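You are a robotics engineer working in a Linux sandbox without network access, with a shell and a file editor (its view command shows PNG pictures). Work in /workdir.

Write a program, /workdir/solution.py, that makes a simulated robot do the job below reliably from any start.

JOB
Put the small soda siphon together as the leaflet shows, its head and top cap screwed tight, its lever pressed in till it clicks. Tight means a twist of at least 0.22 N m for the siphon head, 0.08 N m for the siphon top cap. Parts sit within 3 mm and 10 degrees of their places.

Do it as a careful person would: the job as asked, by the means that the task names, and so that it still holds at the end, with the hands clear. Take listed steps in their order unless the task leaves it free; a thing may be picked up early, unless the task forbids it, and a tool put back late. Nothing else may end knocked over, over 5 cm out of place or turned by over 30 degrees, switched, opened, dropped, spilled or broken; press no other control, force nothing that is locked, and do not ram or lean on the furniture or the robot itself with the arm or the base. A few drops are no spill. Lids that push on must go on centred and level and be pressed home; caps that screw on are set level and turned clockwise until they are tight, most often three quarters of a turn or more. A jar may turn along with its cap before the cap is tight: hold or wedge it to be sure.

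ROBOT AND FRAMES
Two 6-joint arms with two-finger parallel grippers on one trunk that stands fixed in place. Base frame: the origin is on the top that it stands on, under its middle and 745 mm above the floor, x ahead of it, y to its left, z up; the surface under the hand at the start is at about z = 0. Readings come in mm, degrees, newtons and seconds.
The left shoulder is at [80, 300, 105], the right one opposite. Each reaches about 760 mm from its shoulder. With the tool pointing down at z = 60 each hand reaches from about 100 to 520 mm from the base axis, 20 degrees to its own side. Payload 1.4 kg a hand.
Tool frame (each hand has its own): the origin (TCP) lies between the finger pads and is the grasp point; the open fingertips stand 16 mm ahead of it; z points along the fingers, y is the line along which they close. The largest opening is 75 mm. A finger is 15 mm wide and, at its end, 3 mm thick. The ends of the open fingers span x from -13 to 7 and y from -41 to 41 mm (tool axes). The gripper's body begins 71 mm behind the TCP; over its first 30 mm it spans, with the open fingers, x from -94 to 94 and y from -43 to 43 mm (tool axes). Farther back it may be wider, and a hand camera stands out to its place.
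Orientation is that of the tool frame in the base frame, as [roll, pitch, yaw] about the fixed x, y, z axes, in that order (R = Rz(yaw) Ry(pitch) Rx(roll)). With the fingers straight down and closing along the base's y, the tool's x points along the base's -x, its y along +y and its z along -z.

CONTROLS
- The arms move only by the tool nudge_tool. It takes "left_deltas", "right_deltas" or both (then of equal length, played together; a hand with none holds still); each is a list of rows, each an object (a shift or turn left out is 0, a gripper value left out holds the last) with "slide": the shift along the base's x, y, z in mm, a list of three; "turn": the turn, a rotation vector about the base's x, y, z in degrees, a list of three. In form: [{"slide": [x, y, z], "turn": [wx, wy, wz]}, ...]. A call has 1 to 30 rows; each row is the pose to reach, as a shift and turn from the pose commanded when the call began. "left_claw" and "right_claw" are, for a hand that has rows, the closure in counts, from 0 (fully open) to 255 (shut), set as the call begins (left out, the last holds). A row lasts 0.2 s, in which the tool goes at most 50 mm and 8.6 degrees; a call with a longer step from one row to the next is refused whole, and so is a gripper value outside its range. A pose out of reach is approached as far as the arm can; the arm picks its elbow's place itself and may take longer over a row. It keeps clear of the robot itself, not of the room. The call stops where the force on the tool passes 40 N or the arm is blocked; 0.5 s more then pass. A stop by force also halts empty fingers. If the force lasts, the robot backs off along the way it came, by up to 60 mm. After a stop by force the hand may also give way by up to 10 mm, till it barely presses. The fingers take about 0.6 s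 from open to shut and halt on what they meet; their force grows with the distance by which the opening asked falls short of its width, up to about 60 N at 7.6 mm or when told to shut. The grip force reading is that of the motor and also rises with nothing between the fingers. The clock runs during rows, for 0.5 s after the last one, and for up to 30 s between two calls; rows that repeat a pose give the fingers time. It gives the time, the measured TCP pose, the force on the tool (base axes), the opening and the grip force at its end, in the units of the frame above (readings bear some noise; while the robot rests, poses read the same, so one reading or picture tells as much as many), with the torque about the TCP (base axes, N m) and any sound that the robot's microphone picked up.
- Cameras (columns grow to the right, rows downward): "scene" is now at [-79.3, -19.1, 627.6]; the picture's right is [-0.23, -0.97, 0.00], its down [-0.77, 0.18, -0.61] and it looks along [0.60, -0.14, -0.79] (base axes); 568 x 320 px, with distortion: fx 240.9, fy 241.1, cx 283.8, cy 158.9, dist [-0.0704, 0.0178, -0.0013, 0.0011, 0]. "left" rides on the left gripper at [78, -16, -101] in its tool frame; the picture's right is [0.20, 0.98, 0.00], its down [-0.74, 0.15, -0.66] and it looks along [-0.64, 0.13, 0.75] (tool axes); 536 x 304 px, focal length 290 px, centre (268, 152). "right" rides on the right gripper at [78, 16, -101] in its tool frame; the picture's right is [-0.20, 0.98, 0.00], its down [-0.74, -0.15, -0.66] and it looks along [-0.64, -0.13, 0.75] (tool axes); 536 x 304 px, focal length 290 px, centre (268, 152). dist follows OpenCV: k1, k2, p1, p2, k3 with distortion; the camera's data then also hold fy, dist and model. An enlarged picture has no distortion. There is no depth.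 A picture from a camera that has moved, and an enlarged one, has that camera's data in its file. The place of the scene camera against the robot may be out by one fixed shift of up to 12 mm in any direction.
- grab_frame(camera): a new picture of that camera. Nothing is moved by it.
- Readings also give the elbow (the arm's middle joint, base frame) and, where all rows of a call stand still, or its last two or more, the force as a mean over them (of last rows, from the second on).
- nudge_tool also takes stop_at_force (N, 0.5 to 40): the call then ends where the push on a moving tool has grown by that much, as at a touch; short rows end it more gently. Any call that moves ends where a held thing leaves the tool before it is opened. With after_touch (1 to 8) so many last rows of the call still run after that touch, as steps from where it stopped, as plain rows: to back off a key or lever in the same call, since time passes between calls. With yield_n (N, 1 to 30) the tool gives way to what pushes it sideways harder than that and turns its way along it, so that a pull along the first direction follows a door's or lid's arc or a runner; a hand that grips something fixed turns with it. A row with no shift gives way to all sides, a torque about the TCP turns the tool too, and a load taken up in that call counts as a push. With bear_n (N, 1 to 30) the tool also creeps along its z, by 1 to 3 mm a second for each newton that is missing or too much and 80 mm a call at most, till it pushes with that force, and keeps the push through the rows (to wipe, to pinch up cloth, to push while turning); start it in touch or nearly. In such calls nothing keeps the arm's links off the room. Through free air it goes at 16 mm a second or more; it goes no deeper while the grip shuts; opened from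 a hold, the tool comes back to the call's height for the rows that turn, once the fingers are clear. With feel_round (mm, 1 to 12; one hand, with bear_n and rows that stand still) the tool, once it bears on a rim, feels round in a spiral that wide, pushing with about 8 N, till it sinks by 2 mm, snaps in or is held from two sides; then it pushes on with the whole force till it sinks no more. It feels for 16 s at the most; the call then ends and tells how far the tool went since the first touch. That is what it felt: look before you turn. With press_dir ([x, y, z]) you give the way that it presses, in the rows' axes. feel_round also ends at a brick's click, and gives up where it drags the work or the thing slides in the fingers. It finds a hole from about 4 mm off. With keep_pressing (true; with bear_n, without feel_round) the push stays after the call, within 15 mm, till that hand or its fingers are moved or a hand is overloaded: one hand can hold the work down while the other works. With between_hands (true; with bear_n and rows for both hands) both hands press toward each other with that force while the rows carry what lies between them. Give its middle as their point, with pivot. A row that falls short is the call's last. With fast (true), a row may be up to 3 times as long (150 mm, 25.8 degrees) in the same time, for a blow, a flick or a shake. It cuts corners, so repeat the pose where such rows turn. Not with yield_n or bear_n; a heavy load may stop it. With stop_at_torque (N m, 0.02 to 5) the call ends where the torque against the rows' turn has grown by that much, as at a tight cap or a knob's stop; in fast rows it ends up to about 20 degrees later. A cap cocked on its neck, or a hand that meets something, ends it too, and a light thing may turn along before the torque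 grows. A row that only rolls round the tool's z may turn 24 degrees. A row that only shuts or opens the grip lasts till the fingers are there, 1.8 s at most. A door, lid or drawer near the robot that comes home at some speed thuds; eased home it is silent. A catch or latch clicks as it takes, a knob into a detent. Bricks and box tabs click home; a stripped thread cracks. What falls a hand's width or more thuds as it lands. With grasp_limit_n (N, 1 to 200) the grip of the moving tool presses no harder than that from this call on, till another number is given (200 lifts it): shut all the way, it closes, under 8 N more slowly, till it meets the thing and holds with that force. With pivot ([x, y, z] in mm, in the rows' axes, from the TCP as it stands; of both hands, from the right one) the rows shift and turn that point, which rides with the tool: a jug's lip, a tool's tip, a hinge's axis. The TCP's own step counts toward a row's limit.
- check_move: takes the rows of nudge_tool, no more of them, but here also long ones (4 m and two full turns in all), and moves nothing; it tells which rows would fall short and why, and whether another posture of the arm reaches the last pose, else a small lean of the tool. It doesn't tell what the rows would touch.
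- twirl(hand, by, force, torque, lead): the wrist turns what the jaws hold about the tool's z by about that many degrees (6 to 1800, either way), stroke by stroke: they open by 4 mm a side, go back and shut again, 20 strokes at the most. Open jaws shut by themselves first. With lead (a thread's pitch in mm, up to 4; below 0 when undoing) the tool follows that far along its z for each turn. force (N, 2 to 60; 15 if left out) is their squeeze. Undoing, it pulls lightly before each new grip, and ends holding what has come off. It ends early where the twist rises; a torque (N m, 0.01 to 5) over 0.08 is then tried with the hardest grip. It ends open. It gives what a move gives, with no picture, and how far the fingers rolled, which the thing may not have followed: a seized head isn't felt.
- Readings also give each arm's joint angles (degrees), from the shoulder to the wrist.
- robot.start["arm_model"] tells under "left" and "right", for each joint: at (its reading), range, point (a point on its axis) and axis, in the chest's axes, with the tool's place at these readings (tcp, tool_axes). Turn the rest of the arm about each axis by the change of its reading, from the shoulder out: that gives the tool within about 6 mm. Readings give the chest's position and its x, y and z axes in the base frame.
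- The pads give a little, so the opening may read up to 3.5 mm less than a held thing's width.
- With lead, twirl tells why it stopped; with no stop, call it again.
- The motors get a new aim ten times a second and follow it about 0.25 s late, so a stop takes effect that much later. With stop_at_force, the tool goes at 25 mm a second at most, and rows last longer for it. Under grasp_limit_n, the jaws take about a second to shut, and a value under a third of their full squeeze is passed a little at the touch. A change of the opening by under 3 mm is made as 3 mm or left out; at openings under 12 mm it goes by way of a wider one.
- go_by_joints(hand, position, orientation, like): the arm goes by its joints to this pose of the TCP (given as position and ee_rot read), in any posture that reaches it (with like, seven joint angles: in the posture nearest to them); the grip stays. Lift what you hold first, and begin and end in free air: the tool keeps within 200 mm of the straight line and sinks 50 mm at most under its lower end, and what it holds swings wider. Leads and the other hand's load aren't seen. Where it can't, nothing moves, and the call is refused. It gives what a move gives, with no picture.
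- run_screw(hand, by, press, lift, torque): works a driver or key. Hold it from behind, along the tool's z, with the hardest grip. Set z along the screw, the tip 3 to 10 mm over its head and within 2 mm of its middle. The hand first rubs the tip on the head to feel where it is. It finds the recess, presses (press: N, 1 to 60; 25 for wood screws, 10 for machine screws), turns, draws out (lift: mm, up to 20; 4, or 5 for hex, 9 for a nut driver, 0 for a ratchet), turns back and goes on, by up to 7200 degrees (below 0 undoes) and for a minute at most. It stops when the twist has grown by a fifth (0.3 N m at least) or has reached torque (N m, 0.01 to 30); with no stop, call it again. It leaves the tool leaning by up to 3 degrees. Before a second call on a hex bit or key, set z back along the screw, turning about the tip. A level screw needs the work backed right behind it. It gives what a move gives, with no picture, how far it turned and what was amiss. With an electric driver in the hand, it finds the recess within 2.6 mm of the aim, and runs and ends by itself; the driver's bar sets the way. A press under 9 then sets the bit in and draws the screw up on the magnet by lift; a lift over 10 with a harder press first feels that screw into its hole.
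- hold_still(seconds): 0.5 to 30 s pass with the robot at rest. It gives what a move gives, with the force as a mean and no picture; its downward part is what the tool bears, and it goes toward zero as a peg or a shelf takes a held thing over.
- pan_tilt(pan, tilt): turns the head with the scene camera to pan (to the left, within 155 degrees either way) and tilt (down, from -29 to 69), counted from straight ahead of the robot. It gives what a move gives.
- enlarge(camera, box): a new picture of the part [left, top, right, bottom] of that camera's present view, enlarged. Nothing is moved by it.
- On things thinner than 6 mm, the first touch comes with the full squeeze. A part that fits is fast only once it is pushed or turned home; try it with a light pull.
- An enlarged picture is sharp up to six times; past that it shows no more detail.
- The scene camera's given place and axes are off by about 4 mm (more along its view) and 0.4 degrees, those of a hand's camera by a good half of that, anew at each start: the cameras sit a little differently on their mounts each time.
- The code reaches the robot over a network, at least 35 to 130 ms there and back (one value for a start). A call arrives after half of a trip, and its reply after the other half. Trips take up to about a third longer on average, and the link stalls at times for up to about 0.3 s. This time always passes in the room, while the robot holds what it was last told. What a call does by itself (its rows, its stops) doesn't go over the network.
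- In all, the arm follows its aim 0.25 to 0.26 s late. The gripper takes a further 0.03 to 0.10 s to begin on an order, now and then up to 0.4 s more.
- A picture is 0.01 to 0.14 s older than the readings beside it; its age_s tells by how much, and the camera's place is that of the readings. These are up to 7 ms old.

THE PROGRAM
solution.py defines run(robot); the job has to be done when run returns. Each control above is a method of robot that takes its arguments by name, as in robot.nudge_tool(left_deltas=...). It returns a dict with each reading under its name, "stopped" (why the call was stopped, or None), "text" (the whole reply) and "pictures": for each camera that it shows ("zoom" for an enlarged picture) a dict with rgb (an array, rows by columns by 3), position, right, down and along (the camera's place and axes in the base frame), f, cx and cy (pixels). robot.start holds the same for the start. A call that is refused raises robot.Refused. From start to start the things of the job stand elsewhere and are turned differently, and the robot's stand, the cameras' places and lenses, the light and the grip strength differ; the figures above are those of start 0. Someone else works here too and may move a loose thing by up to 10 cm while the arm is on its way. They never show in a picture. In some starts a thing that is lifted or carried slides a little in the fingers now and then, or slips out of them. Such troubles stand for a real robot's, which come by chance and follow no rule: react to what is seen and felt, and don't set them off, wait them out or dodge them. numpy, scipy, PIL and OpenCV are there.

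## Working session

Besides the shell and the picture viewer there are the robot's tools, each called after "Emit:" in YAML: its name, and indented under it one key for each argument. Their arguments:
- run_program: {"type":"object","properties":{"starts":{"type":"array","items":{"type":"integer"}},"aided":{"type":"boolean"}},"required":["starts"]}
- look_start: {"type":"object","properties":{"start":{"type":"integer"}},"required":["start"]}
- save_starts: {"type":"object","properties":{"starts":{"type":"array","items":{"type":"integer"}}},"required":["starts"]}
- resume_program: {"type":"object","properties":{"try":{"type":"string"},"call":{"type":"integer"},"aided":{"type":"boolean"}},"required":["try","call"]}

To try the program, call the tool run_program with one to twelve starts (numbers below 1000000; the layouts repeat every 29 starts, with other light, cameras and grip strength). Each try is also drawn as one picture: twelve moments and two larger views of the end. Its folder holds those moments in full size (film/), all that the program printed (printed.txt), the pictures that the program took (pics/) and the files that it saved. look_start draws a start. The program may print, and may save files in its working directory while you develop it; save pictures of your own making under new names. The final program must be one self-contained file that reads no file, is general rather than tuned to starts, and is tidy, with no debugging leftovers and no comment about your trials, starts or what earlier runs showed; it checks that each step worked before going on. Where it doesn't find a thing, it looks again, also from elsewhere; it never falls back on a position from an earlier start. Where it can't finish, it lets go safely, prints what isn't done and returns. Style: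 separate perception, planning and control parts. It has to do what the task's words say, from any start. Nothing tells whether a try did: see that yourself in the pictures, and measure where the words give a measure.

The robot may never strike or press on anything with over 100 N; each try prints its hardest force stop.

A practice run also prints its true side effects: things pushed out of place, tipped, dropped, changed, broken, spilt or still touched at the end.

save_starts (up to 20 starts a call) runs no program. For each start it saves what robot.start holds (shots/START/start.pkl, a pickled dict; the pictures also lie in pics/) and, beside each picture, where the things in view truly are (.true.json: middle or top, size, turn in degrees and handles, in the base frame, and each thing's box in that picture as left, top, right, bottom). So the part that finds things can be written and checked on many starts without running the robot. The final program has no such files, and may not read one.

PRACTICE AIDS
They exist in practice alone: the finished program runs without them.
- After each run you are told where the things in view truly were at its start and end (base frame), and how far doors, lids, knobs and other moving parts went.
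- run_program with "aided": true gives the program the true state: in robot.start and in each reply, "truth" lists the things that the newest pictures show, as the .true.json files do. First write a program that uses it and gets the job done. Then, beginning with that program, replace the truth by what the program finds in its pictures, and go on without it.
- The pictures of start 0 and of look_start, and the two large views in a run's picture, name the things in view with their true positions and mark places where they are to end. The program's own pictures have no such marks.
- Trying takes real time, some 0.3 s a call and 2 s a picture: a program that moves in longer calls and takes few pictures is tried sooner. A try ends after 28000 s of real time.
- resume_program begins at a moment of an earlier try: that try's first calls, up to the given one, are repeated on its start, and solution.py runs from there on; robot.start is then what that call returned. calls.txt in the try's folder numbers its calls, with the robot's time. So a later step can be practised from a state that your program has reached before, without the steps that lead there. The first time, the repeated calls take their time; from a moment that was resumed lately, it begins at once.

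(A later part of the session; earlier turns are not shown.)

View /workdir/runs/097_start243/film.png

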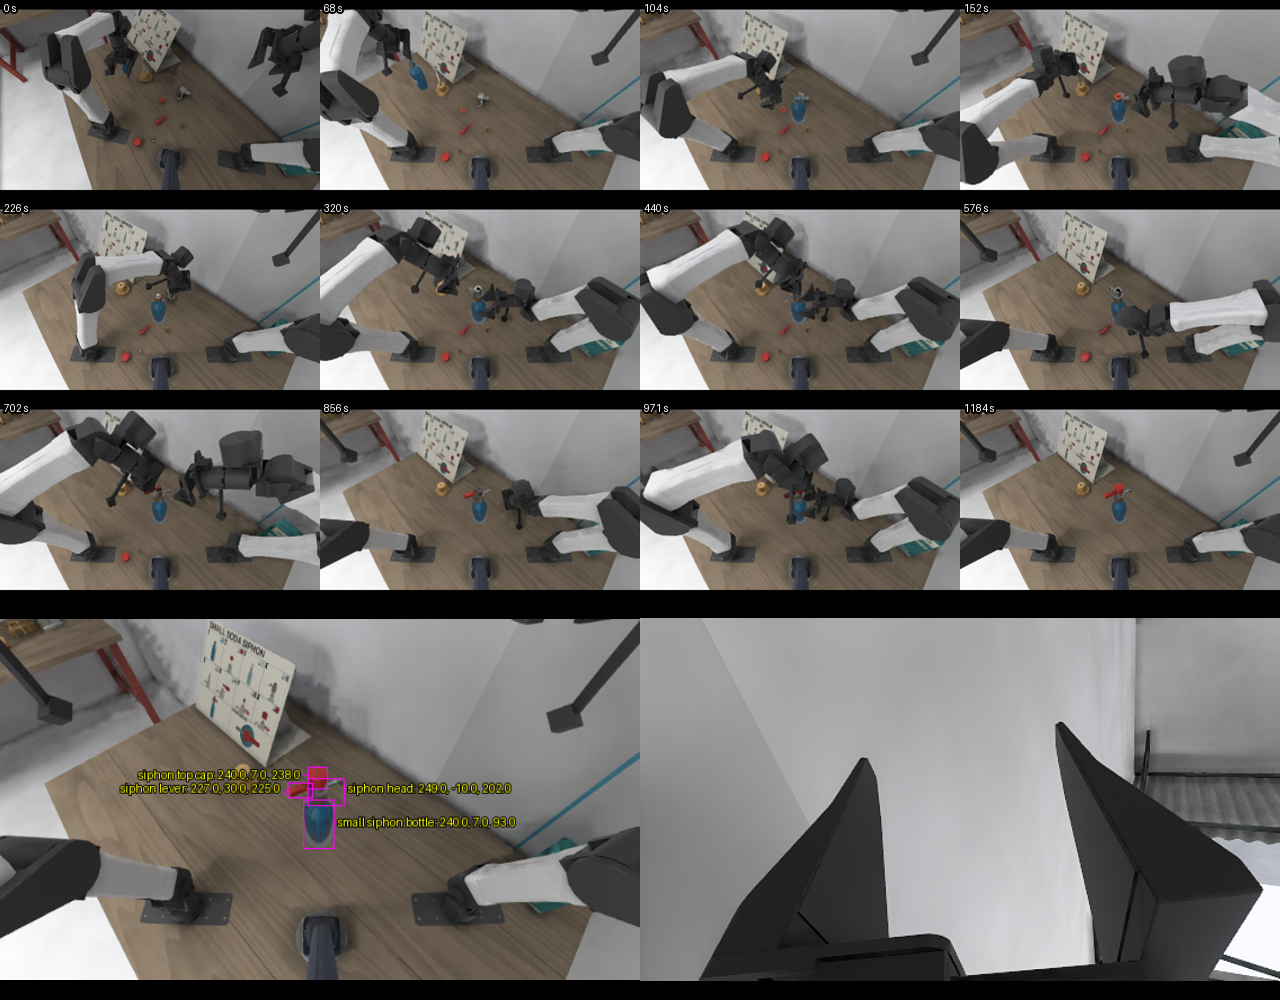

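View /workdir/runs/097_start246/film.png

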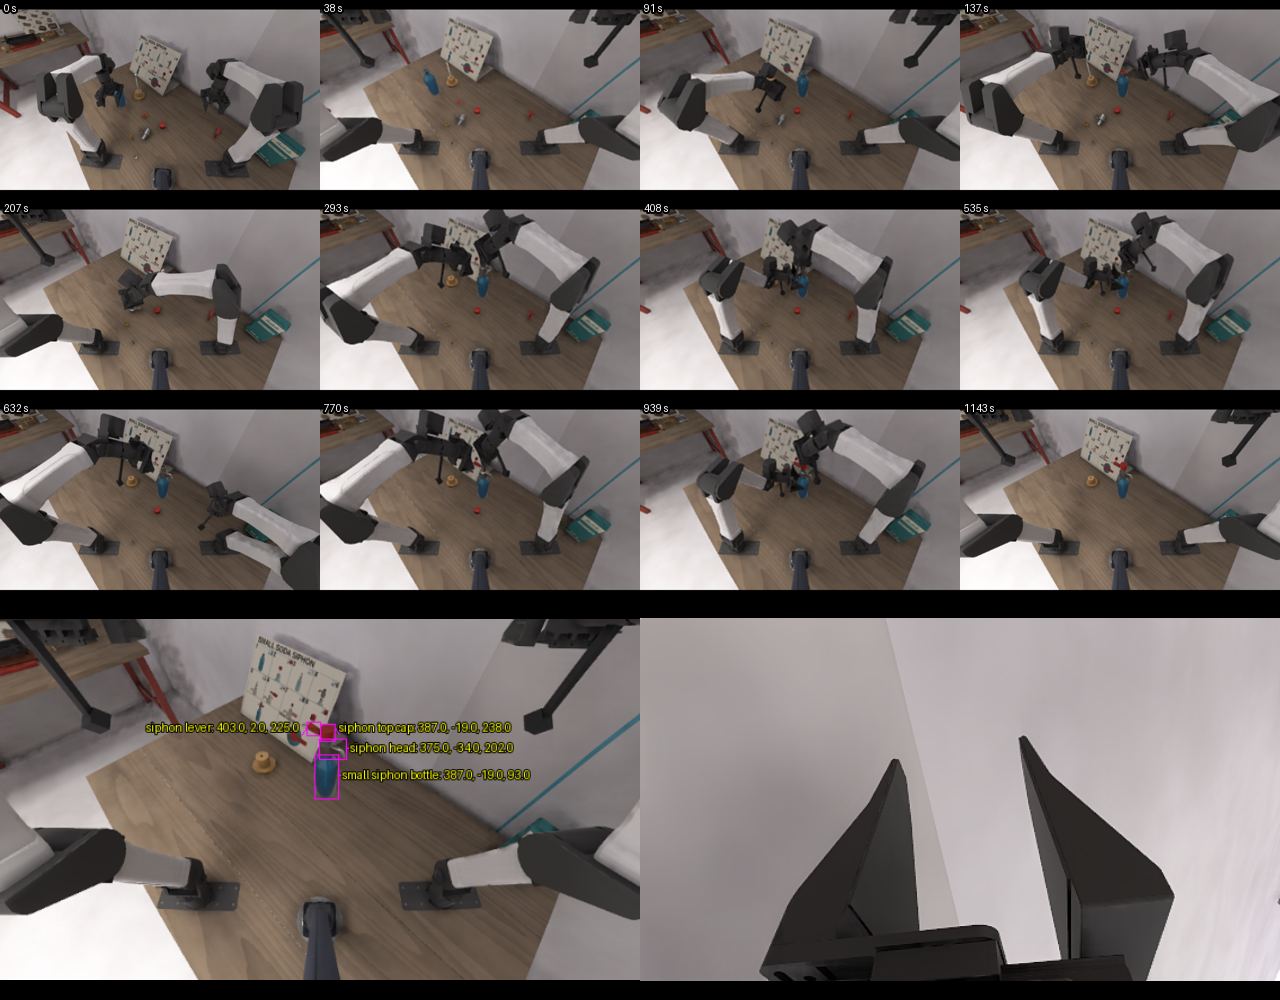

